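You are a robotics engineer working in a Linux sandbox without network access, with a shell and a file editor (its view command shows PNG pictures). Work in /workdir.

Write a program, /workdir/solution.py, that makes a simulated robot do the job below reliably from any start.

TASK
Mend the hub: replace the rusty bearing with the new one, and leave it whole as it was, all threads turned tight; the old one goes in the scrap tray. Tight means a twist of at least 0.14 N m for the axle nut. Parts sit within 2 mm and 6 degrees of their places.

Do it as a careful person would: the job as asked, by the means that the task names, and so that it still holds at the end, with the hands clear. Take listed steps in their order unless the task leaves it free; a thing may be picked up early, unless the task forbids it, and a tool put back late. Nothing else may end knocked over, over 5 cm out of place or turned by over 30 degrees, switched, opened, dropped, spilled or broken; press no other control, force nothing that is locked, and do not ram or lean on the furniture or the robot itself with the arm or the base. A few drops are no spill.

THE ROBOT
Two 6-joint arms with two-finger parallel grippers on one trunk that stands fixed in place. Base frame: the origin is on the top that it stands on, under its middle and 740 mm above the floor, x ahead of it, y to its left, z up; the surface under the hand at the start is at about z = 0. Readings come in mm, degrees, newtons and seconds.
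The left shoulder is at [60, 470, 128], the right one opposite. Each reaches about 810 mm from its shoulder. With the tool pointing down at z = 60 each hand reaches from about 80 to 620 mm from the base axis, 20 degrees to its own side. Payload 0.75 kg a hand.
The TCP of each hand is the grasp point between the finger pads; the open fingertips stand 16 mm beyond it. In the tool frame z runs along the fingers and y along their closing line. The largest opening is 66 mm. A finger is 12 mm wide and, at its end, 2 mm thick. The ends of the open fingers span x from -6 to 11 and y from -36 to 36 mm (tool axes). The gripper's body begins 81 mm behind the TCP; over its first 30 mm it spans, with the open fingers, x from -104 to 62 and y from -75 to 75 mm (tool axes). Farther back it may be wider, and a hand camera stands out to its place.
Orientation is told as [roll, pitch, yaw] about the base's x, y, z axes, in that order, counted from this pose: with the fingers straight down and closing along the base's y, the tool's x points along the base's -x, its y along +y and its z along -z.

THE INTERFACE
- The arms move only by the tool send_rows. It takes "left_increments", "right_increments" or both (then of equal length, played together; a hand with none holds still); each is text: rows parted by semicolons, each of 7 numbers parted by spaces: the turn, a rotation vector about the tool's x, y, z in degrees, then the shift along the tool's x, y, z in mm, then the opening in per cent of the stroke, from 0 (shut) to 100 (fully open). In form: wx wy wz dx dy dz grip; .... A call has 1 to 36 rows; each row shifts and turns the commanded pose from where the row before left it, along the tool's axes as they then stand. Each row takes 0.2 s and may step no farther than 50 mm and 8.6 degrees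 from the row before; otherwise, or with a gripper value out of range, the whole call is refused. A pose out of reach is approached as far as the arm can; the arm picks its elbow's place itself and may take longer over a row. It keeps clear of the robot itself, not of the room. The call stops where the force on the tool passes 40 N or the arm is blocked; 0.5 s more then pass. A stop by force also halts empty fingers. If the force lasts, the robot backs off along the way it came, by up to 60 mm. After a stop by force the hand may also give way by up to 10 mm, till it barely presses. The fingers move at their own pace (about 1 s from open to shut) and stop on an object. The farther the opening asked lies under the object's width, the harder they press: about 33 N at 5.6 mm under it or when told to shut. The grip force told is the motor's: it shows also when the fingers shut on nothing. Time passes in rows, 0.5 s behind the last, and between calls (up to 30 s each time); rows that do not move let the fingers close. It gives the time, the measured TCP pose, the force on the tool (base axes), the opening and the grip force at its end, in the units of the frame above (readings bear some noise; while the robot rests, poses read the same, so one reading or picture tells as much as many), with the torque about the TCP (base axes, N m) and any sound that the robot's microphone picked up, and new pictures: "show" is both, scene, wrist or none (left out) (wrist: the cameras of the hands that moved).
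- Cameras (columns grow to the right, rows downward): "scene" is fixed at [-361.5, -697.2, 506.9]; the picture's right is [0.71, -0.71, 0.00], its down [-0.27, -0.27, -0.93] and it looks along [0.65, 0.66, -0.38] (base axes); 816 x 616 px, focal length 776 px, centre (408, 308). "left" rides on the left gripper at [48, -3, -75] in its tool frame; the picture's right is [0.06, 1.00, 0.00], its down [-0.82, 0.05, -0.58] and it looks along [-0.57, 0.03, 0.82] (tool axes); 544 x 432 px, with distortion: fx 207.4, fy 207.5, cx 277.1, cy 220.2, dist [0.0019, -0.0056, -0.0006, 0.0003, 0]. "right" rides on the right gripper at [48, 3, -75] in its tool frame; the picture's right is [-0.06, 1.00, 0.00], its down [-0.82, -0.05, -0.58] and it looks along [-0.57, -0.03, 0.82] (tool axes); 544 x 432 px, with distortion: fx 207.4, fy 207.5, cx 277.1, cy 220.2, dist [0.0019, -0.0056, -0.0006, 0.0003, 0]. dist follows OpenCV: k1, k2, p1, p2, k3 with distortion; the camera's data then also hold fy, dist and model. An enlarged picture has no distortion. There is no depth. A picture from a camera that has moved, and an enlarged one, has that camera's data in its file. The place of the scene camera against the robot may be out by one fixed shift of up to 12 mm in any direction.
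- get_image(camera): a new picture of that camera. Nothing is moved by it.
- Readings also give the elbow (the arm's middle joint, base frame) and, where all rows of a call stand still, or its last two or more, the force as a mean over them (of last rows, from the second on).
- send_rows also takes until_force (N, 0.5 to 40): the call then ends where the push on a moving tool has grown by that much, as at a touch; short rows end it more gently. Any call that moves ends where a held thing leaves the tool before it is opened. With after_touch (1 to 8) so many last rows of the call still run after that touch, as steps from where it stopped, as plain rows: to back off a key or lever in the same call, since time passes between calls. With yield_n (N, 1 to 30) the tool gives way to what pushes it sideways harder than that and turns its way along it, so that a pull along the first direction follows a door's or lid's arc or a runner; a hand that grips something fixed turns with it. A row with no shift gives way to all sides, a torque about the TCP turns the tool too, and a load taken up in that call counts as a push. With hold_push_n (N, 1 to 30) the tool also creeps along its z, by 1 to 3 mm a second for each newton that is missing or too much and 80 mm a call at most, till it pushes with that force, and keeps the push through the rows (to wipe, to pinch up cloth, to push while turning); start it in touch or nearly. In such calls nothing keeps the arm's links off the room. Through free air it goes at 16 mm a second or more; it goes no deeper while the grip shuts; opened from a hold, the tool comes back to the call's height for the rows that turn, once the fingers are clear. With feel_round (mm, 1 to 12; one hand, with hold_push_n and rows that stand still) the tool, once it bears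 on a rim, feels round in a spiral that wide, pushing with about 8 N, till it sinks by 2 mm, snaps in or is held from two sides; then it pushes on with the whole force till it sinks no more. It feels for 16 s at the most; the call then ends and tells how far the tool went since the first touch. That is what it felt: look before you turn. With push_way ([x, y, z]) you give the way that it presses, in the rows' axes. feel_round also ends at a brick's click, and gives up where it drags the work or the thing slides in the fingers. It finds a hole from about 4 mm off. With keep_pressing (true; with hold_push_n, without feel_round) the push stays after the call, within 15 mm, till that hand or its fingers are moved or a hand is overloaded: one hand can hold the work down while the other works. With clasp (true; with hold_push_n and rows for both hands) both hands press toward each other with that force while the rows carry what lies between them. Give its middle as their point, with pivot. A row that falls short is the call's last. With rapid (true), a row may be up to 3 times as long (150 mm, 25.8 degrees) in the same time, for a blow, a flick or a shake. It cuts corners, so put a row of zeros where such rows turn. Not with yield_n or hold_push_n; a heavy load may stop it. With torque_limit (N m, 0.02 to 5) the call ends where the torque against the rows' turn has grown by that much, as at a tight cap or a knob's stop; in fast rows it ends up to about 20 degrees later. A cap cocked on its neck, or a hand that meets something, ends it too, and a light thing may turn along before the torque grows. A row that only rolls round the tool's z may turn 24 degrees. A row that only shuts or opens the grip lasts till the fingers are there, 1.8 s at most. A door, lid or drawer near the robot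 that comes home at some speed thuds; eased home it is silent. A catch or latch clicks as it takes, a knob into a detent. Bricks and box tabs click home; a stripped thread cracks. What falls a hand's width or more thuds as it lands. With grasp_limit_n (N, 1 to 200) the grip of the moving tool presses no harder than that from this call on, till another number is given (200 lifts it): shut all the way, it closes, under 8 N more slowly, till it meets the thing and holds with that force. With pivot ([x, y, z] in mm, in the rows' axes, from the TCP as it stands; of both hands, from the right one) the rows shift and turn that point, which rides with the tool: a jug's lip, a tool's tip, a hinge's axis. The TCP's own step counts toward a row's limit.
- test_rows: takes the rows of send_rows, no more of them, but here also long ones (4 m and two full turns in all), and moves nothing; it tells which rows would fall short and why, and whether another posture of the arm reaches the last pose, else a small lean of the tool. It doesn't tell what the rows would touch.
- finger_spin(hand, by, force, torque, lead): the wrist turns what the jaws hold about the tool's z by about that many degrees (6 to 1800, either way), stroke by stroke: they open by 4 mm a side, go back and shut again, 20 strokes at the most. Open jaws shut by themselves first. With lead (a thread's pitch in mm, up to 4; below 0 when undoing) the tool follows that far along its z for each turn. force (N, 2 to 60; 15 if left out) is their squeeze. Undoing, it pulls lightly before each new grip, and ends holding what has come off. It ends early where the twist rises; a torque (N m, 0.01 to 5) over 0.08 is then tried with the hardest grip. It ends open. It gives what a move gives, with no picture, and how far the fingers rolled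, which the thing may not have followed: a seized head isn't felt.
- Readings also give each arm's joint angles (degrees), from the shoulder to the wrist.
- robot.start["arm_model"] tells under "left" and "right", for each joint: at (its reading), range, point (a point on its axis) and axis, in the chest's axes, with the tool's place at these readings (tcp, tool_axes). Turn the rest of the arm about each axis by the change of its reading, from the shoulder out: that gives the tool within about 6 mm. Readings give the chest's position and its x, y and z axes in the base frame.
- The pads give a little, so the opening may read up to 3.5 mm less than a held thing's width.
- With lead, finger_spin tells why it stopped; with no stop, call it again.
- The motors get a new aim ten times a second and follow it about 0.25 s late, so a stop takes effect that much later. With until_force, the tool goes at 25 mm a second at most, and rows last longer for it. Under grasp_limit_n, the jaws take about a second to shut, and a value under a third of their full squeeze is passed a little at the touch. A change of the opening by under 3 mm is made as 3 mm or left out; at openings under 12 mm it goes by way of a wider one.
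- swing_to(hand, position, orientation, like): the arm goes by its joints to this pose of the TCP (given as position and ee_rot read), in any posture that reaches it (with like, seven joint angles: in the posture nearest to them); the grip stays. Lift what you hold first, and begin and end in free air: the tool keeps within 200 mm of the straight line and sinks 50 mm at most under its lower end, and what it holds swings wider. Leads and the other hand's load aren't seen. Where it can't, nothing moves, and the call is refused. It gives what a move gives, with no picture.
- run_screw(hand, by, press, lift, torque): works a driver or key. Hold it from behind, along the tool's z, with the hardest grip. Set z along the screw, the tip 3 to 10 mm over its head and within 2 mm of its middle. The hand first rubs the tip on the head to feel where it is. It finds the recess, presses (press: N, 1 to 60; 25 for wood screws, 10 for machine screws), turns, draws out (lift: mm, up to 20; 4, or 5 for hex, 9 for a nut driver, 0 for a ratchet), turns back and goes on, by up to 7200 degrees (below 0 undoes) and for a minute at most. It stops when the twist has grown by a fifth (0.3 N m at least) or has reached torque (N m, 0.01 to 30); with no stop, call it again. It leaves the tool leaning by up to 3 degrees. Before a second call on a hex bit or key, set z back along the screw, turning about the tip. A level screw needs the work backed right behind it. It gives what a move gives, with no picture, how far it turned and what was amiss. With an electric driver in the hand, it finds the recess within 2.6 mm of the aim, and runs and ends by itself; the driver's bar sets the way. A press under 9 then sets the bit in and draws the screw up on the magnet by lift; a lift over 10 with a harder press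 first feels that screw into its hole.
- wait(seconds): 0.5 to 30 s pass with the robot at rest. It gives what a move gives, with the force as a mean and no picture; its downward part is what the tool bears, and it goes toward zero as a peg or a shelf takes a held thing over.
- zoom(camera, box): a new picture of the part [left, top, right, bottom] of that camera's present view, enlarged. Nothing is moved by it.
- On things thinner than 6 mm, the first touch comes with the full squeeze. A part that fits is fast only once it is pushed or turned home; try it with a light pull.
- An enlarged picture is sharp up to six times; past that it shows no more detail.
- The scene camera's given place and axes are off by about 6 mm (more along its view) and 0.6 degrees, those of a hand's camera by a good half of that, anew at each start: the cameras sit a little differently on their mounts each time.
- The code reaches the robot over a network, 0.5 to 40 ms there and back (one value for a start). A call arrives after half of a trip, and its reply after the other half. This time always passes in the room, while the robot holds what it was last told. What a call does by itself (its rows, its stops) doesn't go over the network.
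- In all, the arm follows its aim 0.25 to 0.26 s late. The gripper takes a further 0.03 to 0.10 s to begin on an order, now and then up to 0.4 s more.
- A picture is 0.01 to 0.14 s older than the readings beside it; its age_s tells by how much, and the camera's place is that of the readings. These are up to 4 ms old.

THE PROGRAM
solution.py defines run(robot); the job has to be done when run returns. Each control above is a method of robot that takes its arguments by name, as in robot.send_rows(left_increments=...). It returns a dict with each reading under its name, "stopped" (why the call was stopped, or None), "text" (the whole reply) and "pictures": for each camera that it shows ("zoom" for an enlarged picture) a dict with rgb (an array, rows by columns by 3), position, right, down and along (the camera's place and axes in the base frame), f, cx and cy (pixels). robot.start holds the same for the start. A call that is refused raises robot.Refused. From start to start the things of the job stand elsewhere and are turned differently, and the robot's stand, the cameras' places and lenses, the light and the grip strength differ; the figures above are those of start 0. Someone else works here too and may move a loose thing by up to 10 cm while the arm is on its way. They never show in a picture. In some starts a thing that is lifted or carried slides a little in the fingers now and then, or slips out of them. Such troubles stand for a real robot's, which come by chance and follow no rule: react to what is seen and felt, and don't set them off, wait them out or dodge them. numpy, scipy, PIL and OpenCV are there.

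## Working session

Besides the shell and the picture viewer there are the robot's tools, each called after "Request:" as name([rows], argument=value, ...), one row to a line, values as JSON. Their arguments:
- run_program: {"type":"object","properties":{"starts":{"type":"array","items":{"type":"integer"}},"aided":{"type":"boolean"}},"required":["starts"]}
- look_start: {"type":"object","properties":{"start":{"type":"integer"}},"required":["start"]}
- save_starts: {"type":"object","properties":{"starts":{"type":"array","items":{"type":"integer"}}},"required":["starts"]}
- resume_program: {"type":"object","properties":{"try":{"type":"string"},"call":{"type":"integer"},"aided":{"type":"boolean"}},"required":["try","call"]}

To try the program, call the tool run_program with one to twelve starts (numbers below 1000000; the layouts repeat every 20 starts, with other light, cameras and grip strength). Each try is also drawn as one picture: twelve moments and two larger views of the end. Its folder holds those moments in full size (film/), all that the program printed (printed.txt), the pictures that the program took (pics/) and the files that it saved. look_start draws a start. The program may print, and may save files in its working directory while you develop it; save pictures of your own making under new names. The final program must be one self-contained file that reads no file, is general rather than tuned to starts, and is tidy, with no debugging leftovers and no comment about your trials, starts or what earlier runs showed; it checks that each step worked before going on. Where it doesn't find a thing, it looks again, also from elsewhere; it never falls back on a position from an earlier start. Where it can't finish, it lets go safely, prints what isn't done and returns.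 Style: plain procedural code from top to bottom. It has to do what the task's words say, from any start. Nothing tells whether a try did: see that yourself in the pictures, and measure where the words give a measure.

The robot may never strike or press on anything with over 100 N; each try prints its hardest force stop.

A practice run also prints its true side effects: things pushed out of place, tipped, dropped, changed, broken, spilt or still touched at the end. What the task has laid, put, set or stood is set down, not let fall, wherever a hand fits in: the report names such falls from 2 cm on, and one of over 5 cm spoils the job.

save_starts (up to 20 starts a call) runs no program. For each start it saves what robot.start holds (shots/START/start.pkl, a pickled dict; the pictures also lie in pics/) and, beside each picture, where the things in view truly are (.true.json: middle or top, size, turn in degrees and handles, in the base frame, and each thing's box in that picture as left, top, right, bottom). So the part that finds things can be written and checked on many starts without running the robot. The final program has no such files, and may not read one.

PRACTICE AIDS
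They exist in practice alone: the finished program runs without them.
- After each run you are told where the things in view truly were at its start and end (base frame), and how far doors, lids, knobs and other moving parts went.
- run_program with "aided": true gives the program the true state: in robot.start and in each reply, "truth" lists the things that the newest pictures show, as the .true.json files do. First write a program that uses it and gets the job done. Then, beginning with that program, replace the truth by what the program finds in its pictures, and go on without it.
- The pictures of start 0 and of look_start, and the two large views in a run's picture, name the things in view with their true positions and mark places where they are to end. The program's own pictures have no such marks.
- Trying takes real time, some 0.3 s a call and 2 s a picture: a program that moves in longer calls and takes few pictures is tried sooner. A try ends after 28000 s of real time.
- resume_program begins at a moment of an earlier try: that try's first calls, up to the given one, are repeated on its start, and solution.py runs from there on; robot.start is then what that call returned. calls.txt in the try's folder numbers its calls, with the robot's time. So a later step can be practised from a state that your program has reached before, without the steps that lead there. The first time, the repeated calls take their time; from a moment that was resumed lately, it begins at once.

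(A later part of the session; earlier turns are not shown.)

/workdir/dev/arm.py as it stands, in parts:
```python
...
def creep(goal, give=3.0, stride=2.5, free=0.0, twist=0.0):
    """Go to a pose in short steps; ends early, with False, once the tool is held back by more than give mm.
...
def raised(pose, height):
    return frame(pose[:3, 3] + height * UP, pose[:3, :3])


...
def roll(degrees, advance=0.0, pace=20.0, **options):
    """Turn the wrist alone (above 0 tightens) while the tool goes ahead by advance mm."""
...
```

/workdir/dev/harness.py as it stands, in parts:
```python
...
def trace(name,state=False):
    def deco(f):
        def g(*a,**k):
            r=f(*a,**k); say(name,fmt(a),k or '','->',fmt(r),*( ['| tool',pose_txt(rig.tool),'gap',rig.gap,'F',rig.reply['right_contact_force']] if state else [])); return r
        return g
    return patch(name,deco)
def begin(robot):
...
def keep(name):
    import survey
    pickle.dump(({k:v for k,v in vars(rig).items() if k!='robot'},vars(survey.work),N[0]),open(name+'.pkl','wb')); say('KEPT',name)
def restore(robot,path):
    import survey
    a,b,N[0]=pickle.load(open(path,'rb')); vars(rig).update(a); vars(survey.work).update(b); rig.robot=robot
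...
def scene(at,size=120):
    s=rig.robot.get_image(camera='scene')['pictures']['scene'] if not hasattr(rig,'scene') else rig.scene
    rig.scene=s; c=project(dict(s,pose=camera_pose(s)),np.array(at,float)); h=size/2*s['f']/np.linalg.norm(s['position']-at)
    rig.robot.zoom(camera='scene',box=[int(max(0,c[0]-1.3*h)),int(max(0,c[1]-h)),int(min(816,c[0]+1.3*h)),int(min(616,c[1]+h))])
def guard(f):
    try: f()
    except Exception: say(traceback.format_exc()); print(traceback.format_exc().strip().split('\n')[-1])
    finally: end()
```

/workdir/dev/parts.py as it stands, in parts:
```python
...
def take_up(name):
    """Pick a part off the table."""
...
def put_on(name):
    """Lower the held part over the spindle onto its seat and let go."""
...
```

```bash
cd /workdir; cat dev/parts.py
```

```text
from survey import *

# ---------------------------------------------------------------- handling the parts

PARTS = {  # seat: height of its foot when fitted; tips: height of the fingertips over its foot when it is gripped
    "dust cap": dict(shape=CAP, seat=81.0, height=38, radius=28.2, width=54.4, tips=7.0),
    "axle nut": dict(shape=NUT, seat=98.0, height=13, radius=15.6, width=26.4, tips=2.2),
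    "washer": dict(shape=WASHER, seat=94.0, height=4, radius=19.0, width=36.8, tips=0.5),
    "outer bearing": dict(shape=SMALL, seat=79.0, height=15, radius=19.0, width=36.8, tips=10.0),
    "hub": dict(shape=HUB, seat=47.0, height=40, radius=66.0, width=56.6, tips=21.0),
    "rusty bearing": dict(shape=BEARING, seat=42.0, height=15, radius=22.5, width=43.8, tips=-2.0),
    "new bearing": dict(shape=BEARING, seat=42.0, height=15, radius=22.5, width=43.8, tips=0.5),
}
HULL = [(0, -6, 13, 42), (15, -16, 17, 53), (40, -40, 30, 75), (97, -104, 62, 75)]  # open gripper: over the tips, x from, to, y
SPINDLE_TOP = 109.0


def others_than(name):
    """The things that may hide a part."""
    return [(PARTS[other]["shape"], pose) for other, pose in work.poses.items() if other != name] + [(STAND, work.stand)]


def locate(name, view, guess, doubt, slack):
    """The pose of a part in a view, sought within doubt mm of a guess, and the share of its edges that are confirmed."""
    shape, others, found = PARTS[name]["shape"], others_than(name), []
    others = [(other, pose) for other, pose in others if np.linalg.norm((pose - guess)[:2, 3]) < 130]
    for shift in best_shifts(view, shape, guess, doubt, others, count=2):
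        pose = nudged(guess, np.r_[shift, 0, 0, 0])
        if name in ("axle nut", "hub"):
            pose = fit(view, shape, pose, np.r_[slack[:5], 0.1], others)[0] if name == "hub" else pose
            pose = best_turn(view, shape, pose, 30 if name == "axle nut" else 45, others)
        found.append(fit(view, shape, pose, slack, others, reach=1.5)[:2])
    return max(found, key=lambda entry: entry[1])


def measure(name, doubt=5.0):
    """Look at a resting part from where the hand is and note its pose; returns the confirmed share of its edges."""
    part, guess = PARTS[name], work.poses[name]
    view = look(carry(guess, (0, 0, part["height"] / 2)), 2 * (part["radius"] + doubt) + 20)
    pose, share = locate(name, view, guess, doubt, [3, 3, 0.3, 0.7, 0.7, 3])
    if share > 0.4:
        work.poses[name] = pose
    return share


def measure_held(name):
    """Look at how the part lies in the fingers."""
    part, guess = PARTS[name], rig.tool @ work.held
    view = look(carry(guess, (0, 0, part["height"] / 2)), 2 * part["radius"] + 30)
    pose, share = locate(name, view, guess, 4, [2, 2, 2, 3, 3, 3])
    if share > 0.4:
        work.held = inverse(rig.tool) @ pose
    return share


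def obstacles(name):
    """Upright cylinders (x, y, radius, top) that the gripper has to stay clear of."""
    found = [(0, 0, 50, 80), (0, 0, 30, 400), (*rig.shoulder[:2], 105, 20), (*rig.shoulder[:2], 70, 250)]
    found += [(*carry(work.stand, (x, y, 0))[:2], radius, top)
              for x, y, radius, top in [(0, 0, 14, 109), (0, 0, 30, 57), (0, -20, 51, 10), (0, 20, 51, 10)]
              + [(x, y, 16, 16) for x in (-37, 37) for y in (-57, 57)]]
    found += [(work.tray[0], work.tray[1] + y, 58, 28) for y in (-25, 25)]
    return found + [(*pose[:2, 3], PARTS[other]["radius"], pose[2, 3] + PARTS[other]["height"])
                    for other, pose in work.poses.items() if other != name]


def clearance(tool, name):
    """The least room, in mm, round the open gripper at this pose."""
    things, least = np.array(obstacles(name)), 99.0
    local = carry(inverse(tool), np.column_stack([things[:, :2], np.full(len(things), tool[2, 3])]))
    for above, back, front, side in HULL:
        beyond = np.column_stack([np.maximum(back - local[:, 0], local[:, 0] - front), np.abs(local[:, 1]) - side])
        room = np.linalg.norm(np.maximum(beyond, 0), axis=1) + np.minimum(beyond.max(1), 0) - things[:, 2]
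        least = np.min(room[things[:, 3] + 4 > tool[2, 3] - 16 + above], initial=least)
    return least


def grip_pose(name, yaw):
    """Where the tool grips a part: the middle of the fingertips on it, or for the nut the wrist's axis."""
    tool = upright(work.poses[name][:3, 3] + (PARTS[name]["tips"] + 16) * UP, yaw)
    return tool if name == "axle nut" else tool @ frame((-1, 0, 0))


def grip_yaws(name):
    """The yaws at which the fingers can take a part, the least rolled first."""
    pose = work.poses[name]
    straight, turned = heading(pose[:3, 3]), np.degrees(np.arctan2(pose[1, 0], pose[0, 0]))
    period = {"axle nut": 60, "hub": 90}.get(name)
    rolls = wrap(turned - straight, period) + period * np.arange(-3, 4) if period else np.arange(-150, 151, 15)
    return [straight + angle for angle in sorted(rolls, key=abs) if abs(angle) < 160]


def travel(goal, height, within=2.0):
    """Bring the tool to a pose by way of a height."""
    if rig.tool[2, 3] < height - 3:
        move(raised(rig.tool, height - rig.tool[2, 3]), within=5)
    if goal[2, 3] < height - 3:
        move(raised(goal, height - goal[2, 3]), within=5)
    move(goal, within)


def holding(name):
    return abs(rig.gap - PARTS[name]["width"]) < 2.5


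def reach_for(name, yaw):
    """Bring the open fingers round a part, looking at it on the way."""
    part = PARTS[name]
    over = max(part["height"], SPINDLE_TOP - work.poses[name][2, 3] if name in work.fitted else 0) - part["tips"] + 12
    travel(raised(grip_pose(name, yaw), over + 12), 150)
    if measure(name) < 0.4:
        return False
    yaw = min(grip_yaws(name), key=lambda other: abs(other - yaw))
    move(raised(grip_pose(name, yaw), over), within=1.5)
    if not creep(raised(grip_pose(name, yaw), 3), stride=6, give=5, free=3):
        return False
    measure(name, 3)
    goal = grip_pose(name, min(grip_yaws(name), key=lambda other: abs(other - yaw)))
    move(goal, within=0.5)
    return True


def close_on(name):
    set_grip(0)
    work.held = inverse(rig.tool) @ work.poses[name]
    return holding(name)


def lift(name, height):
    """Draw the held part straight up until its foot is at this height."""
    goal = raised(rig.tool, height - (rig.tool @ work.held)[2, 3])
    return creep(goal, give=12 if name == "hub" else 6, stride=2.5, free=12 if name == "hub" else 2.5, twist=20 * ("bearing" in name)) and holding(name)


def free_spot(name):
    """The bare place nearest to the spindle at which a part can stand and be taken again."""
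    radius = PARTS[name]["radius"]
    bare = cv2.morphologyEx((work.bare > 0).astype(np.uint8), cv2.MORPH_CLOSE, np.ones((3, 3)))
    room = CELL * cv2.distanceTransform(np.pad(bare, 1), cv2.DIST_L2, 5)[1:-1, 1:-1] - max(radius + 12, 45)
    for x, y, size, top in obstacles(name):
        needed = max(radius + (45 if top < 45 else 15), 55 if top < 45 else 75 if top < 97 else 125)
        room = np.minimum(room, np.hypot(CELLS[..., 0] - x, CELLS[..., 1] - y) - size - needed)
    reach = np.linalg.norm((CELLS - rig.shoulder)[..., :2], axis=2)
    cost = np.linalg.norm(CELLS - work.stand[:3, 3], axis=2) - 20 * np.minimum(room, 0) + 2 * np.maximum(np.abs(reach - 330) - 110, 0)
    return CELLS.reshape(-1, 3)[np.argmin(cost)]


def lay_down(name, goal):
    """Set the held part down with the tool at about this pose, by feel, and let go."""
    move(raised(goal, 7), within=2)
    creep(raised(goal, -8), stride=2, give=2.5)
    relax()
    work.poses[name] = rig.tool @ work.held
    set_grip(66)


def holding_at(foot, yaw):
    """The tool's pose, at about this yaw, that has the held part level with its foot at a place."""
    tool = upright((0, 0, 0), yaw)
    axis = (tool @ work.held)[:3, 2]
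    tool = frame(turn=np.degrees(np.cross(axis, UP))) @ tool
    return frame(foot - carry(tool, work.held[:3, 3]), tool[:3, :3])


def levelled(pose, height):
    return frame((*pose[:2, 3], height), (0, 0, np.degrees(np.arctan2(pose[1, 0], pose[0, 0]))))


def park(name):
    """Stand the held part on a free place of the table."""
    spot = free_spot(name)
    goal = holding_at(spot, heading(spot))
    move(raised(goal, rig.tool[2, 3] - goal[2, 3]), within=5)
    lay_down(name, goal)
    work.poses[name] = levelled(work.poses[name], 0)
    move(raised(rig.tool, PARTS[name]["height"] + 15), within=4)
    measure(name)


def scrap(name):
    """Set the held part down in the tray, leaning the tool outward as far as the reach asks."""
    ahead = unit((work.tray - rig.shoulder) * [1, 1, 0])
    spot = work.tray - 20 * ahead + 4 * UP
    lean = np.clip((np.linalg.norm((spot - rig.shoulder)[:2]) - 545) / 3.5, 0, 25)
    level = holding_at(spot, heading(spot))
    goal = frame(spot + 22.5 * np.sin(np.radians(lean)) * UP, -lean * np.cross(UP, ahead)) @ frame(-spot) @ level
    move(raised(goal, 90), within=6)
    move(raised(goal, 7), within=2)
    creep(raised(goal, -10), stride=2, give=3)
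    relax()
    set_grip(54)
    move(raised(rig.tool, 90), within=8)
    set_grip(66)


def take_off(name):
    """Lift a part off the spindle."""
    yaw = grip_yaws(name)[0]
    if not (reach_for(name, yaw) and close_on(name)):
        raise RuntimeError("no grip on the " + name)
    if name == "axle nut":
        unscrew()
    if not lift(name, SPINDLE_TOP + (8 if name != "dust cap" else 10)):
        raise RuntimeError("could not lift the " + name)
    del work.poses[name]
    work.fitted.remove(name)
    measure_held(name)


def regrip_nut(roll_to, height):
    """Let go of the nut, wind the wrist back to about this roll and grip the flats again at this height."""
    relax()
    set_grip(42)
    roll(60 * np.trunc((roll_to - rig.joints[5]) / 60), pace=24)
    move(upright(np.r_[work.axis, height], yaw_of(rig.tool)), within=0.7)
    set_grip(0)


def unscrew():
    work.axis, height = work.poses["axle nut"][:2, 3], grip_pose("axle nut", 0)[2, 3]
    for stroke in range(16):
        regrip_nut(160, height)
        angle = -160 - rig.joints[5]
        roll(angle, angle * 1.5 / 360)
        height -= angle * 1.5 / 360
        if stroke > 3 and creep(raised(rig.tool, 6), stride=2, give=3):
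            return
    raise RuntimeError("the nut does not come off")


def take_up(name):
    """Pick a part off the table."""
    yaw = max(grip_yaws(name), key=lambda yaw: min(clearance(grip_pose(name, yaw), name), 8))
    if not (reach_for(name, yaw) and close_on(name)):
        raise RuntimeError("no grip on the " + name)
    move(raised(rig.tool, 25), within=8)
    del work.poses[name]
    measure_held(name)


def measure_spindle(name):
    """Look at the spindle's end from above, past the held part."""
    top = carry(work.stand, (0, 0, SPINDLE_TOP))
    others = [(PARTS[name]["shape"], rig.tool @ work.held)] + others_than(name)[:-1]
    view = look(top, 50)
    pose, share, _ = fit(view, SPINDLE_END, work.stand, [1.5, 1.5, 0.1, 0.01, 0.01, 0.01], others, reach=1.5)
    if share > 0.5:
        work.axis = pose[:2, 3]
    return share


def put_on(name):
    """Lower the held part over the spindle onto its seat and let go."""
    part, yaw = PARTS[name], heading(work.stand[:3, 3])
    if name == "hub":
        turned = upright((0, 0, 0), yaw) @ work.held
        yaw += wrap(work.hub_yaw - np.degrees(np.arctan2(turned[1, 0], turned[0, 0])))
    if name == "axle nut":
        yaw += 155
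    work.axis = work.stand[:2, 3]
    hover = holding_at(np.r_[work.axis, SPINDLE_TOP + 38], yaw)
    travel(hover, hover[2, 3])
    measure_held(name)
    measure_spindle(name)
    move(holding_at(np.r_[work.axis, SPINDLE_TOP + 12], yaw), within=1.5)
    move(holding_at(np.r_[work.axis, SPINDLE_TOP + 2], yaw), within=0.5)
    goal = holding_at(np.r_[work.axis, part["seat"] - 5], yaw)
    creep(goal, stride=2.5, give=3.5, twist=20 * ("bearing" in name or name == "washer"))
    return (rig.tool @ work.held)[2, 3] - part["seat"]


def let_go(name):
    relax()
    set_grip(66)
    work.poses[name] = levelled(rig.tool @ work.held, PARTS[name]["seat"])
    work.fitted.append(name)
    move(raised(rig.tool, 150 - rig.tool[2, 3]), within=4)
    return measure(name)
```

```bash
cd /workdir; cat dev/harness.py dev/lg.py dev/dbg.py dev/v5.py dev/mont.py; ls runs | tail -20; ls runs/019_start15 | head -30
```

```text
"""development wrapper: logs views, moves and state"""
import pickle,sys,time,traceback,copy
import numpy as np
np.set_printoptions(precision=2, suppress=True, linewidth=170)
import arm
from arm import *
WATCH=['zzz']; RAW=[]; STEPS=open('steps.txt','w'); LOG=open('log.txt','w'); VIEWS=[]; N=[0]; TRUTH={}
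def say(*a):
    print(f'[{N[0]} t={rig.reply["time_s"] if hasattr(rig,"reply") else 0}]',*a,file=LOG,flush=True)
class Wrap:
    def __init__(s,r): s._r=r; s.start=r.start; s.Refused=r.Refused
    def __getattr__(s,k):
        f=getattr(s._r,k)
        def g(**kw):
            r=f(**kw); N[0]+=1
            if r.get('stopped'): say('STOPPED',r['stopped'])
            ex=[l for l in r['text'].split('\n') if not l.startswith(('left','right','chest','time_s','truth','enlarged','zoom'))]
            if ex and k=='send_rows': say('TEXT',ex)
            for t in r.get('truth') or []:
                if 'centre' in t: TRUTH[t['name']]=t
            return r
        return g
def mods(): return [m for n,m in sys.modules.items() if n in('arm','survey','job','parts','steps')]
def patch(name,fn):
    old=[getattr(m,name) for m in mods() if hasattr(m,name)][0]; new=fn(old)
    for m in mods():
        if hasattr(m,name): setattr(m,name,new)
    return new
def pose_txt(p): return str(np.r_[p[:3,3],np.degrees(p[:2,2]*np.sign(p[2,2])),np.degrees(np.arctan2(p[1,0],p[0,0]))])
def fmt(a):
    if isinstance(a,np.ndarray) and a.shape==(4,4): return pose_txt(a)
    if isinstance(a,dict): return a.get('name','{}')
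    if isinstance(a,(tuple,list)): return '('+', '.join(fmt(x) for x in a)+')'
    if isinstance(a,float): return f'{a:.2f}'
    return str(a)[:90].replace('\n','')
def trace(name,state=False):
    def deco(f):
        def g(*a,**k):
            r=f(*a,**k); say(name,fmt(a),k or '','->',fmt(r),*( ['| tool',pose_txt(rig.tool),'gap',rig.gap,'F',rig.reply['right_contact_force']] if state else [])); return r
        return g
    return patch(name,deco)
def begin(robot):
    def deco(f):
        def g(*a,**k):
            v=f(*a,**k); VIEWS.append(dict({x:y for x,y in v.items() if x!='tone'},call=N[0],tool=rig.tool,joints=rig.joints,gap=rig.gap,mount=rig.mount,truth=dict(TRUTH))); say('view',len(VIEWS)-1); return v
        return g
    patch('look',deco)
    def deco2(f):
        def g(c,**k):
            r=f(c,**k); q=joints_for(rig.command,rig.joints)
            print(f'[{N[0]} t=0]',len(c),pose_txt(rig.tool),'gap',rig.gap,'F',rig.reply['right_contact_force'],'Tz',rig.reply['right_ft_torque'][2],tr(WATCH[0]),'#',q-rig.joints,getattr(rig,'aim',q)-rig.joints,getattr(rig,'way',0),file=STEPS,flush=True)
            RAW.append((N[0],rig.reply['time_s'],q,rig.joints,getattr(rig,'aim',q),getattr(rig,'way',q*0),rig.lead.copy(),len(c))); return r
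        return g
    patch('play',deco2)
    return Wrap(robot)
def keep(name):
    import survey
    pickle.dump(({k:v for k,v in vars(rig).items() if k!='robot'},vars(survey.work),N[0]),open(name+'.pkl','wb')); say('KEPT',name)
def restore(robot,path):
    import survey
    a,b,N[0]=pickle.load(open(path,'rb')); vars(rig).update(a); vars(survey.work).update(b); rig.robot=robot
def end(): pickle.dump(VIEWS,open('views.pkl','wb')); pickle.dump(RAW,open('raw.pkl','wb'))
def tr(name):
    t=[v for k,v in TRUTH.items() if any(n in k for n in name.split('|')) and 'holder' not in k]
    return ' '.join(f"/{x['name'][:5]} {' '.join(str(int(c)) for c in x['centre'])} t{x['tilt']} y{int(x['yaw'])}" for x in t)
def steps(name):
    def deco(f):
        def g(*a,**k):
            r=f(*a,**k); say('  .',pose_txt(rig.tool),'gap',rig.gap,'F',rig.reply['right_contact_force'],'Tz',rig.reply['right_ft_torque'][2],tr(name)); return r
        return g
    patch('play',deco)
def scene(at,size=120):
    s=rig.robot.get_image(camera='scene')['pictures']['scene'] if not hasattr(rig,'scene') else rig.scene
    rig.scene=s; c=project(dict(s,pose=camera_pose(s)),np.array(at,float)); h=size/2*s['f']/np.linalg.norm(s['position']-at)
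    rig.robot.zoom(camera='scene',box=[int(max(0,c[0]-1.3*h)),int(max(0,c[1]-h)),int(min(816,c[0]+1.3*h)),int(min(616,c[1]+h))])
def guard(f):
    try: f()
    except Exception: say(traceback.format_exc()); print(traceback.format_exc().strip().split('\n')[-1])
    finally: end()
import sys,re,os
run=sys.argv[1]; a=int(sys.argv[2]) if len(sys.argv)>2 else 0; b=int(sys.argv[3]) if len(sys.argv)>3 else 10**9; pat=sys.argv[4] if len(sys.argv)>4 else ''
n=0
for l in open(f'/workdir/runs/{run}/'+os.environ.get('F','log')+'.txt'):
    m=re.match(r'\[(\d+) t=',l)
    if m: n=int(m.group(1))
    if not os.environ.get('Q'): l=l.split('#')[0]
    if a<=n<=b and re.search(pat,l):
        l=re.sub(r' t=[\d.]+','',l); l=re.sub(r'(-?\d+\.\d*)',lambda m:(f'{float(m.group(1)):.1f}' if abs(float(m.group(1)))>=1 else f'{float(m.group(1)):.2f}').replace('-0.00','0').replace('0.00','0'),l)
        l=re.sub(r'\s+',' ',l).replace("{'within': ","{w").replace('[ ','[').replace(' ]',']').replace("'",''); print(l[:230])
from geo import *
import json,pickle
np.set_printoptions(precision=2, suppress=True, linewidth=170)
def load(path):
    d=json.load(open(path+'.json')); d={k:(np.array(v) if isinstance(v,list) else v) for k,v in d.items()}
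    d['rgb']=cv2.imread(path+'.png')[:,:,::-1].copy(); return d
def draw(view,items,scale=2,size=None,text=''):
    im=cv2.resize(view['rgb'][:,:,::-1],None,fx=scale,fy=scale,interpolation=cv2.INTER_CUBIC); allp=[]
    for k,(shape,pose) in enumerate(items):
        e=visible_edges(view,shape,pose,[o for j,o in enumerate(items) if j!=k])
        uv=(project(view,carry(pose,e[:,:3]))+.5)*scale-.5; allp.append(uv)
        for u,v in uv: cv2.circle(im,(int(round(u*4)),int(round(v*4))),4,[(0,255,0),(0,0,255),(255,0,255),(255,255,0)][k%4],-1,cv2.LINE_AA,2)
    if size:
        a=allp[0] if len(allp[0]) else np.array([[272.,216]])*scale; c=(a.max(0)+a.min(0))/2; im=cv2.getRectSubPix(im,(size,size),tuple(np.round(c)))
    cv2.putText(im,text,(4,16),0,.5,(0,0,0),3); cv2.putText(im,text,(4,16),0,.5,(0,255,255),1)
    return im
def grid(ims,cols,name='a.png'):
    H=max(i.shape[0] for i in ims);W=max(i.shape[1] for i in ims)
    ims=[np.pad(i,((0,H-i.shape[0]),(0,W-i.shape[1]),(0,0))) for i in ims]
    while len(ims)%cols: ims.append(ims[0]*0)
    cv2.imwrite('/workdir/dev/'+name,np.vstack([np.hstack(ims[i:i+cols]) for i in range(0,len(ims),cols)]))
def views(run):
    out=[]
    for v in pickle.load(open(f'/workdir/runs/{run}/views.pkl','rb')):
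        out.append(make_view(v,v['pose'],v['blinds']))
    return out
def state(run,name):
    import arm,survey
    a,b,n=pickle.load(open(f'/workdir/runs/{run}/{name}.pkl','rb')); vars(arm.rig).update(a); vars(survey.work).update(b); return arm.rig,survey.work
def repose(v):
    import arm
    v['pose']=arm.chain(v['joints']+arm.rig.zero)[0]@arm.rig.mount; v['blinds']=carry(arm.chain(v['joints']+arm.rig.zero)[0],arm.finger_faces(v['gap'])); return v
def refine(build,P,cases,rounds=(1.5,1,.7,.5),prior=1.0,slack=[3,3,3,2,2,2]):
    """cases: [view,pose,others]; P: dict of free dims"""
    keys=list(P); x=np.array([P[k] for k in keys],float); x0=x.copy()
    for reach in rounds:
        S0=build(dict(zip(keys,x))); E0=S0['edges']; dE=[]
        for d in np.eye(len(x))*1e-4:
            dE.append((build(dict(zip(keys,x+d)))['edges'][:,:3]-E0[:,:3])/1e-4)
        dE=np.array(dE); idx={tuple(e[:3]):i for i,e in enumerate(E0)}
        A=np.eye(len(x))/prior**2; b=(x0-x)/prior**2; qs=[]
        for c in cases:
            v=c[0]; c[1],q,_=fit(v,S0,c[1],slack,c[2],reach=reach); qs.append(q); p=c[1]
            e=visible_edges(v,S0,p,c[2])
            if len(e)<20: continue
            ii=[idx[tuple(a[:3])] for a in e]; px,n=edge_normals(v,p,e)
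            sc=v['f']/np.linalg.norm(p[:3,3]-v['pose'][:3,3]); w=max(1.5,reach*sc)
            off,st=nearest_edges(v,px,n,w); wt=np.clip((st-2)/10,0,1)/(1+(2*off/w)**2)/4
            Jp=np.array([((project(v,carry(nudged(p,d),e[:,:3]))-px)*n).sum(1)/.01 for d in np.eye(6)*.01]).T
            Jx=np.array([((project(v,carry(p,e[:,:3]+.01*d[ii]))-px)*n).sum(1)/.01 for d in dE]).T
            H=np.linalg.inv(Jp.T*wt@Jp+np.diag(1/np.square(slack))); B=Jx.T*wt@Jp
            A+=Jx.T*wt@Jx-B@H@B.T; b+=Jx.T@(wt*off)-B@H@(Jp.T@(wt*off))
        x=x+np.linalg.solve(A,b); sd=np.sqrt(np.diag(np.linalg.inv(A)))
        print(f'q={np.mean(qs):.2f}',' '.join(f'{k}={a:.2f}' for k,a in zip(keys,x)))
    print('   sd',' '.join(f'{k}={a:.2f}' for k,a in zip(keys,sd)))
    return dict(zip(keys,x))
from dbg import *
from parts import *
import re
def cases(name,runs,fitted=None):
    out=[]
    for run in runs:
        V=views(run); cur=None
        for l in open(f'../runs/{run}/log.txt'):
            m=re.search(r'\] view (\d+)',l)
            if m: cur=V[int(m.group(1))]
            if f'locate ({name}' in l:
                a=np.array(re.findall(r'-?\d+\.\d*',l.split('->')[1]),float); p=frame(a[:3],frame(turn=(-a[4],a[3],0))[:3,:3]@frame(turn=(0,0,a[5]))[:3,:3])
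                if a[6]>.5: out.append([cur,p,[]])
    return out
if __name__=='__main__':
  R=['014_start15','014_start20','014_start23','014_start29']
  rig,work=state(R[0],'s0')
  C=cases('axle nut',R)
  def b(P):
    g=P.get
    return joined(solid([(0,13,0),(g('t'),13,1),(15.6,g('tz'),1),(15.6,g('bz'),1),(14.9,0,1),(0,0,0)],6),solid([(8,12.2,0),(g('b'),13,2),(9.5,13,0)],24))
  refine(b,dict(t=14.8,tz=12.4,bz=.6,b=8.5),C); print([round(c[1][2,3],1) for c in C])
  C2=cases('washer',R)
  for c in C2:
      if 80<c[1][2,3]<100: c[2]=[(SPINDLE,frame((*c[1][:2,3],0)))]
  def b2(P):
    g=P.get
    return solid([(g('b'),.7,0),(g('b'),g('z1'),1),(g('b')+.7,4,1),(g('t'),4,1),(19,g('z1'),1),(19,g('z0'),1),(18.3,0,1),(g('b')+.7,0,1),(g('b'),g('z0'),1),(g('b'),3.3,0)])
  refine(b2,dict(b=8.6,z1=3.3,z0=.7,t=18.3),C2); print([round(c[1][2,3],1) for c in C2])
  ims=[draw(c[0],[(NUT,c[1])],scale=1,size=400) for c in C[1:4]]+[draw(c[0],[(WASHER,c[1])]+c[2],scale=1,size=400) for c in C2[1:4]]
  grid(ims,3)
import sys,cv2,numpy as np
out=sys.argv[1]; cols=int(sys.argv[2]); W=int(sys.argv[3]); ims=[]
for f in sys.argv[4:]:
    im=cv2.imread(f); H=int(W*0.79)
    s=min(W/im.shape[1],H/im.shape[0]); im=cv2.resize(im,None,fx=s,fy=s,interpolation=cv2.INTER_AREA if s<1 else cv2.INTER_CUBIC)
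    c=np.zeros((H,W,3),np.uint8); c[:min(H,im.shape[0]),:min(W,im.shape[1])]=im[:H,:W]
    cv2.putText(c,f.split('/')[-1][:-4],(5,18),0,0.55,(0,255,255),2); ims.append(c)
while len(ims)%cols: ims.append(ims[0]*0)
cv2.imwrite(out,np.vstack([np.hstack(ims[i:i+cols]) for i in range(0,len(ims),cols)]))
012_start43
012_start64
013_start15
013_start20
013_start23
013_start26
013_start29
013_start32
014_start15
014_start20
014_start23
014_start29
015_start23
016_start23
017_start23
018_start23
019_start15
019_start20
019_start23
019_start29
calls.txt
film
film.png
log.txt
pics
printed.txt
raw.pkl
s0.pkl
s1.pkl
s10.pkl
s2.pkl
s3.pkl
s4.pkl
s5.pkl
s6.pkl
s7.pkl
s8.pkl
s9.pkl
solution.py
steps.txt
views.pkl
```

```bash
cd /workdir; F=steps python dev/lg.py 019_start20 455 480 | cut -c1-260
```

```text
[455] 1 [183.5 -104.3 59.9 0.61 1.5 -107.6] gap 65.9 F [0, -1.0, -2.1] Tz -0.06 /new b 175 -100 50 t0 y54 
[456] 4 [182.6 -105.2 154.3 0.67 1.3 -107.5] gap 65.9 F [0, 0.80, -5.0] Tz -0.10 /new b 175 -100 50 t0 y54 
[457] 1 [183.4 -103.0 149.4 0.59 1.4 -107.5] gap 65.9 F [1.3, 1.4, 3.5] Tz 0.02 /new b 175 -100 50 t0 y54 
[459] 11 [292.3 -346.6 154.8 -0.73 -1.0 -152.0] gap 65.9 F [6.3, 5.1, 2.4] Tz -0.05 /trail 290 -338 20 t0 y-150 
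[460] 4 [291.0 -347.6 78.2 0.43 -0.03 -152.5] gap 65.9 F [1.7, -0.40, 3.4] Tz 0.07 /trail 290 -338 20 t0 y-150 
[462] 1 [291.1 -347.6 67.6 0.16 -0.21 -151.6] gap 65.9 F [1.2, 1.2, 4.2] Tz -0.12 /trail 290 -338 20 t0 y-150 
[463] 1 [290.8 -347.1 61.4 0.25 -0.37 -151.5] gap 65.9 F [1.1, 1.1, 3.6] Tz -0.05 /trail 290 -338 20 t0 y-150 
[464] 1 [292.1 -347.4 56.9 0 -0.11 -151.5] gap 65.9 F [1.8, 0.20, 4.5] Tz 0.08 /trail 290 -338 20 t0 y-150 
[465] 1 [291.9 -347.9 51.1 0.24 0.05 -151.6] gap 65.9 F [1.0, 1.1, 4.3] Tz 0.14 /trail 290 -338 20 t0 y-150 
[466] 1 [291.9 -347.9 44.8 -0.14 -0.14 -151.8] gap 65.9 F [1.9, 0.70, 4.5] Tz 0.11 /trail 290 -338 20 t0 y-150 
[467] 1 [291.6 -348.0 39.8 0.11 0.02 -151.9] gap 65.9 F [0.90, 0.60, 3.4] Tz 0.13 /trail 290 -338 20 t0 y-150 
[469] 4 [291.2 -348.8 36.4 0.43 0.02 -152.3] gap 65.9 F [3.4, -1.5, -4.2] Tz 0.06 /trail 290 -338 20 t0 y-150 
[470] 4 [294.2 -347.1 40.1 -0.73 -0.17 -152.2] gap 65.9 F [0.60, -1.2, -1.0] Tz 0.06 /trail 290 -338 20 t0 y-150 
[471] 4 [291.5 -347.3 37.0 0 -0.30 -152.5] gap 65.9 F [2.0, 0.70, -1.7] Tz -0.02 /trail 290 -338 20 t0 y-150 
[472] 4 [291.8 -347.1 36.8 0.31 -0.15 -151.9] gap 65.9 F [2.5, 1.9, -2.4] Tz 0.04 /trail 290 -338 20 t0 y-150 
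[473] 4 [293.3 -347.0 38.1 -0.28 -0.10 -151.8] gap 65.9 F [-2.1, -1.9, -0.70] Tz 0.04 /trail 290 -338 20 t0 y-150 
[474] 4 [292.5 -347.7 37.1 -0.11 -0.02 -152.0] gap 65.9 F [1.3, 0.70, -1.6] Tz -0.06 /trail 290 -338 20 t0 y-150 
[475] 1 [292.6 -347.7 37.1 -0.11 -0.02 -152.0] gap 56.6 F [1.4, 0.30, 0] Tz 0 /trail 289 -338 20 t0 y-150 
[476] 1 [293.3 -347.6 61.6 -0.27 0.06 -152.1] gap 57.2 F [-0.20, -1.7, -5.9] Tz 0.08 /trail 287 -340 20 t0 y-150 
[478] 5 [293.4 -346.9 68.9 -0.27 0.05 -152.1] gap 0 F [1.2, 1.2, -0.20] Tz -0.03 /trail 287 -340 20 t0 y-150 
```

```bash
cd /workdir; python dev/lg.py 019_start20 470 480 | cut -c1-300; tail -12 runs/019_start20/calls.txt | cut -c1-300; ls runs/019_start20/pics | tail -8;  F=steps python dev/lg.py 019_start23 355 385 | cut -c1-260
```

```text
[474] move ([292.4 -348.1 37.1 0 0 -152.0]) {w0.50} -> 5 | tool [292.5 -347.7 37.1 -0.11 -0.02 -152.0] gap 65.9 F [1.3, 0.70, -1.6] 
[475] set_grip (0) -> None | tool [292.6 -347.7 37.1 -0.11 -0.02 -152.0] gap 56.6 F [1.4, 0.30, 0] 
[476] move ([292.6 -347.7 62.1 -0.11 -0.02 -152.0]) {w8} -> 0 | tool [293.3 -347.6 61.6 -0.27 0.06 -152.1] gap 57.2 F [-0.20, -1.7, -5.9] 
[477] view 49 
[477] locate (hub, {}, [292.3 -348.4 24.6 -0.13 -0.14 -62.1], 4, (2, 2, 2, 3, 3, 3)) -> ([289.2 -349.9 23.9 0.69 -0.78 -50.6], 0.11) 
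[477] measure_held (hub) -> 0.11 
[478] STOPPED stopped in row 1 (right hand): the held thing left the tool; the commanded pose is now the measured one 
[478] TEXT [stopped in row 1 (right hand): the held thing left the tool; the commanded pose is now the measured one] 
[478] Traceback (most recent call last): 
 File "/workdir/dev/harness.py", line 77, in guard 
 try: f() 
 ~^^ 
 File "solution.py", line 21, in body 
 if abs(P.put_on(n))>2.5: raise RuntimeError(not seated +n) 
 ~~~~~~~~^^^ 
 File "/workdir/dev/harness.py", line 39, in g 
 r=f(*a,**k); say(name,fmt(a),k or ,->,fmt(r),*( [| tool,pose_txt(rig.tool),gap,rig.gap,F,rig.reply[right_contact_force]] if state else [])); return r 
 File "/workdir/dev/parts.py", line 262, in put_on 
 travel(hover, hover[2, 3]) 
 ~~~~~~^^^^^^^^^^^^^^^^^^^^ 
 File "/workdir/dev/parts.py", line 96, in travel 
 move(raised(rig.tool, height - rig.tool[2, 3]), within=5) 
 ~~~~^^^^^^^^^^^^^^^^^^^^^^^^^^^^^^^^^^^^^^^^^^^^^^^^^^^^^ 
 File "/workdir/dev/harness.py", line 39, in g 
 r=f(*a,**k); say(name,fmt(a),k or ,->,fmt(r),*( [| tool,pose_txt(rig.tool),gap,rig.gap,F,rig.reply[right_contact_force]] if state else [])); return r 
 File "/workdir/dev/arm.py", line 143, in move 
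 raise RuntimeError(f"the arm did not get through ({stopped or it fell short})") 
RuntimeError: the arm did not get through (stopped in row 1 (right hand): the held thing left the tool; the commanded pose is now the measured one) 
 
467 505.9 s send_rows
468 506.0 s zoom
469 507.5 s send_rows
470 508.9 s send_rows
471 510.2 s send_rows
472 511.5 s send_rows
473 512.8 s send_rows
474 514.1 s send_rows
475 515.7 s send_rows
476 516.4 s send_rows
477 516.4 s zoom
478 517.7 s send_rows
505_zoom.json
505_zoom.png
508_zoom.json
508_zoom.png
516_zoom.json
516_zoom.png
525_zoom.json
525_zoom.png
[355] 4 [171.8 -197.7 55.5 -0.01 0.38 -111.9] gap 66.0 F [-3.2, -2.8, -3.5] Tz 0.05 /rusty 175 -200 50 t0 y-90 
[356] 4 [170.7 -195.2 56.3 -0.17 0.01 -111.9] gap 66.0 F [-0.10, 0.90, -2.2] Tz -0.08 /rusty 175 -200 50 t0 y-90 
[357] 4 [170.8 -195.3 56.4 -0.17 0.01 -111.9] gap 66.0 F [0.70, 0.90, -1.5] Tz -0.08 /rusty 175 -200 50 t0 y-90 
[358] 4 [170.3 -195.1 56.5 0.23 -0.15 -111.9] gap 66.0 F [1.9, 4.9, -1.4] Tz -0.07 /rusty 175 -200 50 t0 y-90 
[359] 1 [169.8 -194.9 56.4 -0.01 -0.16 -111.9] gap 43.7 F [1.5, 6.9, -0.80] Tz -0.07 /rusty 175 -200 50 t0 y-90 
[360] 5 [170.3 -194.8 60.6 -0.17 -0.10 -111.0] gap 43.7 F [-0.70, -1.6, -6.6] Tz 0.28 /rusty 175 -200 54 t0 y-89 
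[361] 5 [170.1 -194.8 62.3 -0.01 -0.27 -111.1] gap 43.7 F [-0.50, 0.50, -6.3] Tz 0.11 /rusty 175 -200 55 t0 y-89 
[362] 5 [170.0 -195.3 64.6 -0.08 -0.13 -111.3] gap 43.7 F [-1.3, -1.5, -6.8] Tz 0.18 /rusty 175 -200 58 t0 y-89 
[363] 5 [170.0 -195.3 66.5 0.02 -0.17 -111.1] gap 43.7 F [-0.90, -0.10, -7.1] Tz 0.21 /rusty 175 -200 59 t0 y-89 
[364] 5 [170.2 -195.2 68.9 -0.12 -0.22 -111.5] gap 43.7 F [-0.80, 0.80, -4.2] Tz 0.06 /rusty 175 -200 62 t0 y-90 
[365] 5 [170.1 -194.7 71.2 -0.09 -0.13 -111.4] gap 43.7 F [-0.20, 1.6, -4.8] Tz 0.09 /rusty 175 -200 64 t0 y-90 
[366] 5 [170.4 -194.6 73.9 -0.16 -0.32 -111.6] gap 43.7 F [-0.30, -1.2, -4.3] Tz 0.06 /rusty 176 -200 67 t0 y-90 
[367] 5 [169.6 -195.6 75.9 -0.33 0.06 -111.0] gap 43.7 F [0.50, 4.7, -1.2] Tz 0.34 /rusty 176 -201 62 t12 y-87 
[368] 5 [169.9 -195.6 78.7 0.07 0.02 -111.8] gap 43.7 F [-0.50, -0.50, -6.6] Tz 0.08 /rusty 176 -201 64 t12 y-86 
[369] 5 [170.4 -195.1 81.5 -0.12 -0.23 -111.4] gap 43.7 F [-0.90, 0, -6.3] Tz 0.11 /rusty 177 -201 66 t11 y-86 
[370] 5 [170.6 -194.8 83.4 -0.11 -0.23 -111.2] gap 43.4 F [-0.20, 1.8, -6.2] Tz 0.06 /rusty 177 -200 68 t10 y-86 
[371] 5 [170.1 -194.6 86.2 -0.11 -0.23 -111.2] gap 43.4 F [-1.0, -0.10, -4.5] Tz 0.08 /rusty 176 -200 71 t10 y-86 
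[372] 5 [170.3 -194.8 88.5 -0.03 -0.05 -111.0] gap 43.4 F [-0.40, -0.70, -6.3] Tz 0.11 /rusty 177 -200 73 t10 y-85 
[373] 5 [170.2 -195.4 90.8 -0.07 -0.14 -111.0] gap 43.4 F [-1.1, -1.0, -4.6] Tz 0.14 /rusty 177 -201 76 t10 y-85 
[374] 5 [170.3 -195.4 93.4 0.09 0.01 -111.4] gap 43.4 F [-0.90, 0.90, -6.6] Tz 0.13 /rusty 177 -201 78 t10 y-86 
[375] 5 [170.4 -195.2 97.0 -0.06 -0.14 -111.0] gap 43.4 F [-0.80, -0.40, -6.1] Tz 0.10 /rusty 177 -201 82 t10 y-85 
[376] 5 [170.7 -195.2 100.1 -0.10 -0.24 -111.2] gap 43.4 F [-1.4, -0.10, -4.4] Tz 0.16 /rusty 177 -201 85 t10 y-86 
[377] 5 [171.0 -195.4 101.4 -0.14 -0.33 -111.3] gap 43.4 F [-1.3, -3.4, -3.5] Tz 0.07 /rusty 177 -200 86 t10 y-86 
[378] 5 [170.8 -195.1 103.0 -0.07 -0.14 -111.2] gap 43.4 F [-1.7, -1.8, -5.7] Tz 0.08 /rusty 177 -200 88 t10 y-86 
[379] 5 [171.2 -196.0 105.3 0.01 0.04 -111.2] gap 43.4 F [0.90, 1.2, -6.5] Tz 0.14 /rusty 178 -201 90 t10 y-86 
[380] 5 [171.0 -196.3 108.3 -0.12 -0.02 -111.1] gap 43.4 F [-0.50, -1.2, -7.3] Tz 0.11 /rusty 178 -202 93 t10 y-86 
[381] 5 [171.5 -195.3 111.2 -0.09 -0.24 -111.1] gap 43.4 F [-0.30, -1.4, -6.0] Tz 0.10 /rusty 178 -201 96 t10 y-86 
[382] 5 [171.3 -195.8 114.2 -0.19 -0.20 -111.1] gap 43.4 F [-0.40, 0.10, -4.3] Tz 0.13 /rusty 178 -201 99 t10 y-86 
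[383] 5 [168.3 -193.8 116.9 0.07 -0.18 -95.2] gap 15.6 F [1.6, 1.3, 0.70] Tz 0.30 /rusty 175 -200 50 t0 y-102 
```

```bash
cd /workdir; cat runs/018_start23/solution.py; python dev/lg.py 019_start15 560 602 | cut -c1-220; cat runs/019_start20/printed.txt | tail; F=steps python dev/lg.py 019_start15 60 170 | cut -c1-200 | awk 'NR%3==0' | head -40
```

```text
import sys
sys.path.insert(0,'/workdir/dev')
import parts as P, harness as H
from parts import *
def run(robot):
  robot=H.begin(robot)
  def body():
    H.restore(robot,'/workdir/runs/014_start23/s3.pkl')
    n='outer bearing'
    P.reach_for(n,grip_yaws(n)[0])
    for k in range(3): P.play([rig.command])
    g=grip_pose(n,grip_yaws(n)[0])
    for z in (4,1,6,2,10,3):
        P.move(raised(g,z),0.5)
        for k in range(2): P.play([rig.command])
  H.guard(body)
[560] creep ([183.4 -149.4 100.9 0.57 2.4 -111.1]) {stride: 2.5, give: 3.5, twist: 20} -> False | tool [183.7 -148.0 104.8 0.41 1.9 -110.2] gap 35.9 F [1.1, -0.50, 7.9] 
[560] put_on (outer bearing) -> -1.2 
[562] set_grip (66) -> None | tool [186.2 -148.4 105.0 0.25 1.8 -110.6] gap 65.9 F [2.4, 2.2, -1.0] 
[563] move ([186.2 -148.4 150.0 0.25 1.8 -110.6]) {w4} -> 0 | tool [186.7 -148.2 151.9 0.04 1.4 -110.6] gap 65.9 F [1.3, -0.10, -4.4] 
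[564] view 58 
[564] locate (outer bearing, {}, [185.5 -150.9 79.0 0 0 28.5], 5.0, (3, 3, 0.30, 0.70, 0.70, 3)) -> ([182.7 -151.9 78.9 0.26 0.40 27.1], 0.93) 
[564] measure (outer bearing) -> 0.93 
[564] KEPT s9 
[565] move ([319.3 -111.6 150.0 0 0 -125.9]) {w5} -> 0 | tool [319.8 -110.4 150.0 0.33 -0.05 -126.0] gap 65.9 F [-6.4, -7.9, -2.8] 
[566] move ([319.3 -111.6 44.1 0 0 -125.9], 2.0) -> 0 | tool [319.5 -111.7 45.6 0.17 -0.04 -125.8] gap 65.9 F [0.30, 1.0, 2.6] 
[567] view 59 
[567] locate (washer, {}, [318.7 -112.4 0.11 -0.29 -0.43 -15.6], 5.0, (3, 3, 0.30, 0.70, 0.70, 3)) -> ([318.6 -112.4 0.05 -0.38 -0.62 -15.6], 0.86) 
[567] measure (washer) -> 0.86 
[568] move ([319.2 -111.6 32.0 0 0 -125.9]) {w1.5} -> 0 | tool [320.0 -112.4 32.4 -0.13 -0.16 -125.7] gap 65.9 F [1.0, 0.40, 3.9] 
[571] creep ([319.2 -111.6 19.6 0 0 -125.9]) {stride: 6, give: 5, free: 3} -> True | tool [319.6 -111.3 19.5 -0.11 -0.06 -125.8] gap 65.9 F [0.40, 1.0, 3.3] 
[572] view 60 
[572] locate (washer, {}, [318.6 -112.4 0.05 -0.38 -0.62 -15.6], 3, (3, 3, 0.30, 0.70, 0.70, 3)) -> ([318.6 -112.4 0.12 -0.51 -0.86 -15.6], 0.89) 
[572] measure (washer, 3) -> 0.89 
[578] move ([319.2 -111.6 16.6 0 0 -125.9]) {w0.50} -> 5 | tool [319.3 -111.5 17.4 -0.04 0.01 -125.8] gap 65.9 F [-0.20, -1.1, 0.20] 
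[579] set_grip (0) -> None | tool [319.3 -111.4 17.4 -0.02 -0.13 -125.8] gap 36.3 F [-0.70, -0.10, 0.30] 
[580] move ([319.3 -111.4 42.4 -0.02 -0.13 -125.8]) {w8} -> 0 | tool [319.3 -112.4 39.0 0.09 0.29 -126.0] gap 36.3 F [1.1, 1.5, -5.0] 
[581] view 61 
[581] locate (washer, {}, [318.5 -113.5 21.8 -0.40 -0.44 -15.8], 4, (2, 2, 2, 3, 3, 3)) -> ([318.7 -113.5 21.6 -0.96 -0.98 -15.8], 0.91) 
[581] measure_held (washer) -> 0.91 
[582] move ([319.3 -112.4 164.4 0.09 0.29 -126.0]) {w5} -> 0 | tool [318.4 -113.2 163.4 0.01 0.21 -126.1] gap 36.3 F [0.80, 0.90, -4.3] 
[584] move ([183.1 -150.6 164.4 0.69 1.5 -111.1], 2.0) -> 1 | tool [182.6 -150.7 163.6 0.78 1.4 -110.8] gap 36.3 F [-0.60, 1.9, 4.3] 
[585] view 62 
[585] locate (washer, {}, [182.2 -152.2 146.2 0.10 -0.11 -0.65], 4, (2, 2, 2, 3, 3, 3)) -> ([182.2 -152.1 145.9 -0.09 -0.55 -0.65], 0.86) 
[585] measure_held (washer) -> 0.86 
[586] view 63 
[586] measure_spindle (washer) -> 0 
[587] move ([183.1 -150.6 138.6 0.87 1.9 -111.1]) {w1.5} -> 0 | tool [184.0 -150.8 139.2 0.81 2.2 -111.1] gap 36.3 F [-0.10, 0.70, 3.2] 
[589] move ([183.1 -150.6 128.6 0.87 1.9 -111.1]) {w0.50} -> 1 | tool [183.6 -150.4 128.2 0.90 1.9 -111.3] gap 36.3 F [1.6, 3.6, 0.30] 
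[598] creep ([183.1 -150.6 106.6 0.87 1.9 -111.1]) {stride: 2.5, give: 3.5, twist: 20} -> False | tool [183.8 -149.4 111.6 0.55 1.3 -110.3] gap 35.9 F [-0.30, 0.50, 11.1] 
[598] put_on (washer) -> -0.06 
[600] set_grip (66) -> None | tool [184.2 -148.8 111.9 0.38 1.1 -110.7] gap 65.9 F [2.3, 6.6, 1.1] 
[601] move ([184.2 -148.8 150.0 0.38 1.1 -110.7]) {w4} -> 0 | tool [183.4 -150.8 149.2 0.41 1.2 -110.7] gap 65.9 F [0.70, 1.4, -4.9] 
[602] view 64 
[602] locate (washer, {}, [183.9 -150.2 94.0 0 0 -0.46], 5.0, (3, 3, 0.30, 0.70, 0.70, 3)) -> ([183.2 -151.5 94.0 -0.20 -0.02 -0.46], 0.90) 
[602] measure (washer) -> 0.90 
[602] KEPT s10 
RuntimeError: the arm did not get through (stopped in row 1 (right hand): the held thing left the tool; the commanded pose is now the measured one)
[63] 6 [315.2 -208.2 143.8 -0.36 -0.53 -134.2] gap 54.8 F [-5.0, -5.9, -2.9] Tz 0.12 /dust 307 -204 140 t1 y-113 
[66] 1 [315.5 -208.8 27.5 0.23 0.16 -134.7] gap 54.8 F [-0.20, 0.10, 3.0] Tz -0.02 /dust 307 -205 24 t0 y-114 
[69] 1 [315.9 -208.6 22.8 0.18 0.08 -134.7] gap 54.8 F [-0.20, 0.70, 5.3] Tz -0.08 /dust 307 -205 19 t0 y-114 
[72] 1 [315.3 -208.2 22.8 0.53 -0.01 -134.6] gap 65.9 F [-2.4, -1.5, -1.0] Tz 0.03 /dust 307 -205 19 t0 y-113 
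[76] 6 [183.2 -153.6 150.2 -0.29 -0.15 -120.9] gap 65.9 F [4.0, 8.4, 0.70] Tz 0.05 
[80] 1 [183.4 -150.9 129.9 0.07 0.09 -121.1] gap 65.9 F [1.1, 0.60, 3.6] Tz 0 /axle 175 -150 105 t0 y-90 
[84] 4 [183.0 -152.2 116.6 0.03 0.13 -121.1] gap 65.9 F [-0.80, 0.70, -1.3] Tz -0.04 /axle 175 -150 105 t0 y-90 
[87] 1 [182.7 -152.4 117.0 0.25 0.10 -121.0] gap 25.9 F [1.8, 4.3, 0.50] Tz -0.07 /axle 175 -150 105 t0 y-90 
[90] 4 [184.1 -150.3 117.8 -0.10 -0.33 119.5] gap 42.2 F [2.6, 3.1, 0.50] Tz 0.03 /axle 175 -150 105 t0 y-90 
[93] 1 [182.4 -152.3 116.6 0.27 0.06 119.5] gap 25.9 F [-1.1, -2.3, 0.30] Tz -0.06 /axle 175 -150 105 t0 y-90 
[96] 1 [182.2 -152.0 118.1 0.27 0.08 52.5] gap 42.2 F [-0.10, -1.8, -2.0] Tz 0.10 /axle 175 -150 106 t0 y-157 
[99] 1 [182.3 -151.5 118.4 0.28 0 113.0] gap 26.3 F [-0.80, 0.30, -0.90] Tz -0.06 /axle 175 -150 106 t0 y-157 
[102] 1 [182.9 -152.8 119.8 -0.10 0.29 52.8] gap 42.2 F [-0.40, -3.3, -2.0] Tz 0.06 /axle 175 -150 107 t0 y143 
[105] 4 [182.7 -151.1 119.9 0.18 -0.01 113.4] gap 42.2 F [0.80, 2.0, -1.0] Tz -0.04 /axle 175 -150 107 t0 y143 
[108] 1 [183.2 -151.5 121.0 -0.17 0.05 52.4] gap 26.3 F [-0.80, -2.5, -6.5] Tz 0.02 /axle 175 -150 109 t0 y82 
[111] 4 [183.4 -151.3 121.2 -0.15 -0.06 112.4] gap 42.2 F [0.30, 0.80, -1.3] Tz 0.02 /axle 175 -150 109 t0 y82 
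[114] 1 [182.9 -152.2 122.4 -0.10 0.15 52.9] gap 26.3 F [-0.40, -3.5, -5.6] Tz -0.02 /axle 175 -150 110 t0 y23 
[117] 4 [182.7 -151.6 122.9 -0.05 0.02 113.4] gap 42.2 F [-0.90, -1.1, -1.1] Tz -0.03 /axle 175 -150 110 t0 y23 
[120] 1 [182.5 -151.9 122.5 0.18 0.01 113.7] gap 26.3 F [-1.2, 0.40, 0.50] Tz -0.05 /axle 175 -150 110 t0 y22 
[123] 1 [182.9 -152.2 123.8 -0.04 0.07 52.4] gap 26.3 F [-1.6, -2.2, -21.3] Tz -0.05 /axle 175 -150 111 t0 y-38 
[126] 13 [182.9 -151.9 124.0 -0.05 0.02 113.2] gap 42.2 F [1.4, 1.8, -1.1] Tz 0.09 /axle 175 -150 111 t0 y-38 
[129] 15 [182.8 -152.1 124.6 -0.11 0.14 52.5] gap 26.3 F [-3.2, -2.2, -3.6] Tz -0.07 /axle 175 -150 112 t0 y-98 
[132] 1 [182.8 -152.1 124.7 -0.04 0.22 52.7] gap 26.3 F [-1.3, -2.9, -6.5] Tz 0.01 /axle 175 -150 112 t0 y-98 
[135] 4 [184.2 -151.6 125.2 -0.05 0.03 113.4] gap 42.2 F [-0.40, -3.1, -1.7] Tz 0.05 /axle 175 -150 112 t0 y-98 
[138] 15 [182.9 -152.0 126.1 -0.18 0.07 52.7] gap 26.3 F [-1.8, -0.90, -4.1] Tz -0.07 /axle 175 -150 114 t0 y-158 
[141] 1 [182.9 -152.0 126.2 -0.11 0.16 53.0] gap 26.3 F [-1.2, -1.0, -3.4] Tz -0.07 /axle 175 -150 114 t0 y-158 
[144] 4 [183.1 -152.8 124.6 0.39 0.31 113.7] gap 42.2 F [-0.70, -2.6, -2.3] Tz 0.06 /axle 175 -150 114 t0 y-158 
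[147] 1 [182.3 -151.8 126.0 0.08 -0.02 113.7] gap 26.3 F [-0.40, -1.7, -1.0] Tz 0.01 /axle 175 -150 114 t0 y-158 
[150] 1 [182.5 -153.8 129.8 0.14 0.46 52.8] gap 26.3 F [1.1, 0.10, -6.7] Tz 0.05 /axle 174 -152 117 t1 y142 
[153] 1 [181.9 -155.0 134.6 0.20 0.55 52.9] gap 26.3 F [0.50, 1.2, -5.3] Tz 0.05 /axle 174 -153 122 t1 y142 
[157] 5 [40.5 -167.7 26.4 -0.23 0.02 -85.5] gap 26.3 F [0.10, 1.1, 3.7] Tz 0.06 /axle 34 -167 15 t0 y3 
[160] 1 [41.3 -167.0 20.4 0.01 0.02 -86.1] gap 26.3 F [-0.90, 0.40, 3.1] Tz 0.11 /axle 34 -166 9 t0 y3 
[163] 1 [41.3 -166.3 18.2 0.02 -0.08 -86.0] gap 26.3 F [-0.50, -3.1, 14.9] Tz 0.06 /axle 34 -166 7 t0 y3 
[166] 2 [44.0 -167.3 46.1 -0.26 0.42 -86.3] gap 65.9 F [0.10, 1.0, -5.5] Tz 0.03 /axle 36 -167 7 t0 y3 
```

```bash
cd /workdir; cat > solution.py <<'EOF'
import sys
sys.path.insert(0,'/workdir/dev')
import parts as P, harness as H
from parts import *
def run(robot):
  robot=H.begin(robot)
  for n in ('measure','measure_held','locate','measure_spindle','put_on'): H.trace(n)
  for n in ('move','creep','set_grip','roll'): H.trace(n,True)
  def body():
    H.restore(robot,'/workdir/runs/019_start15/s10.pkl')
    H.WATCH[0]='nut'; n='axle nut'
    P.take_up(n)
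    P.put_on(n); H.keep('t0')
    H.scene(rig.tool[:3,3],100)
    for k in range(5):
        P.roll(60,60*1.5/360,pace=20)
    H.keep('t1')
    P.creep(raised(rig.tool,5),stride=1.5,give=3)
  H.guard(body)
EOF
```

```text
(no output)
```

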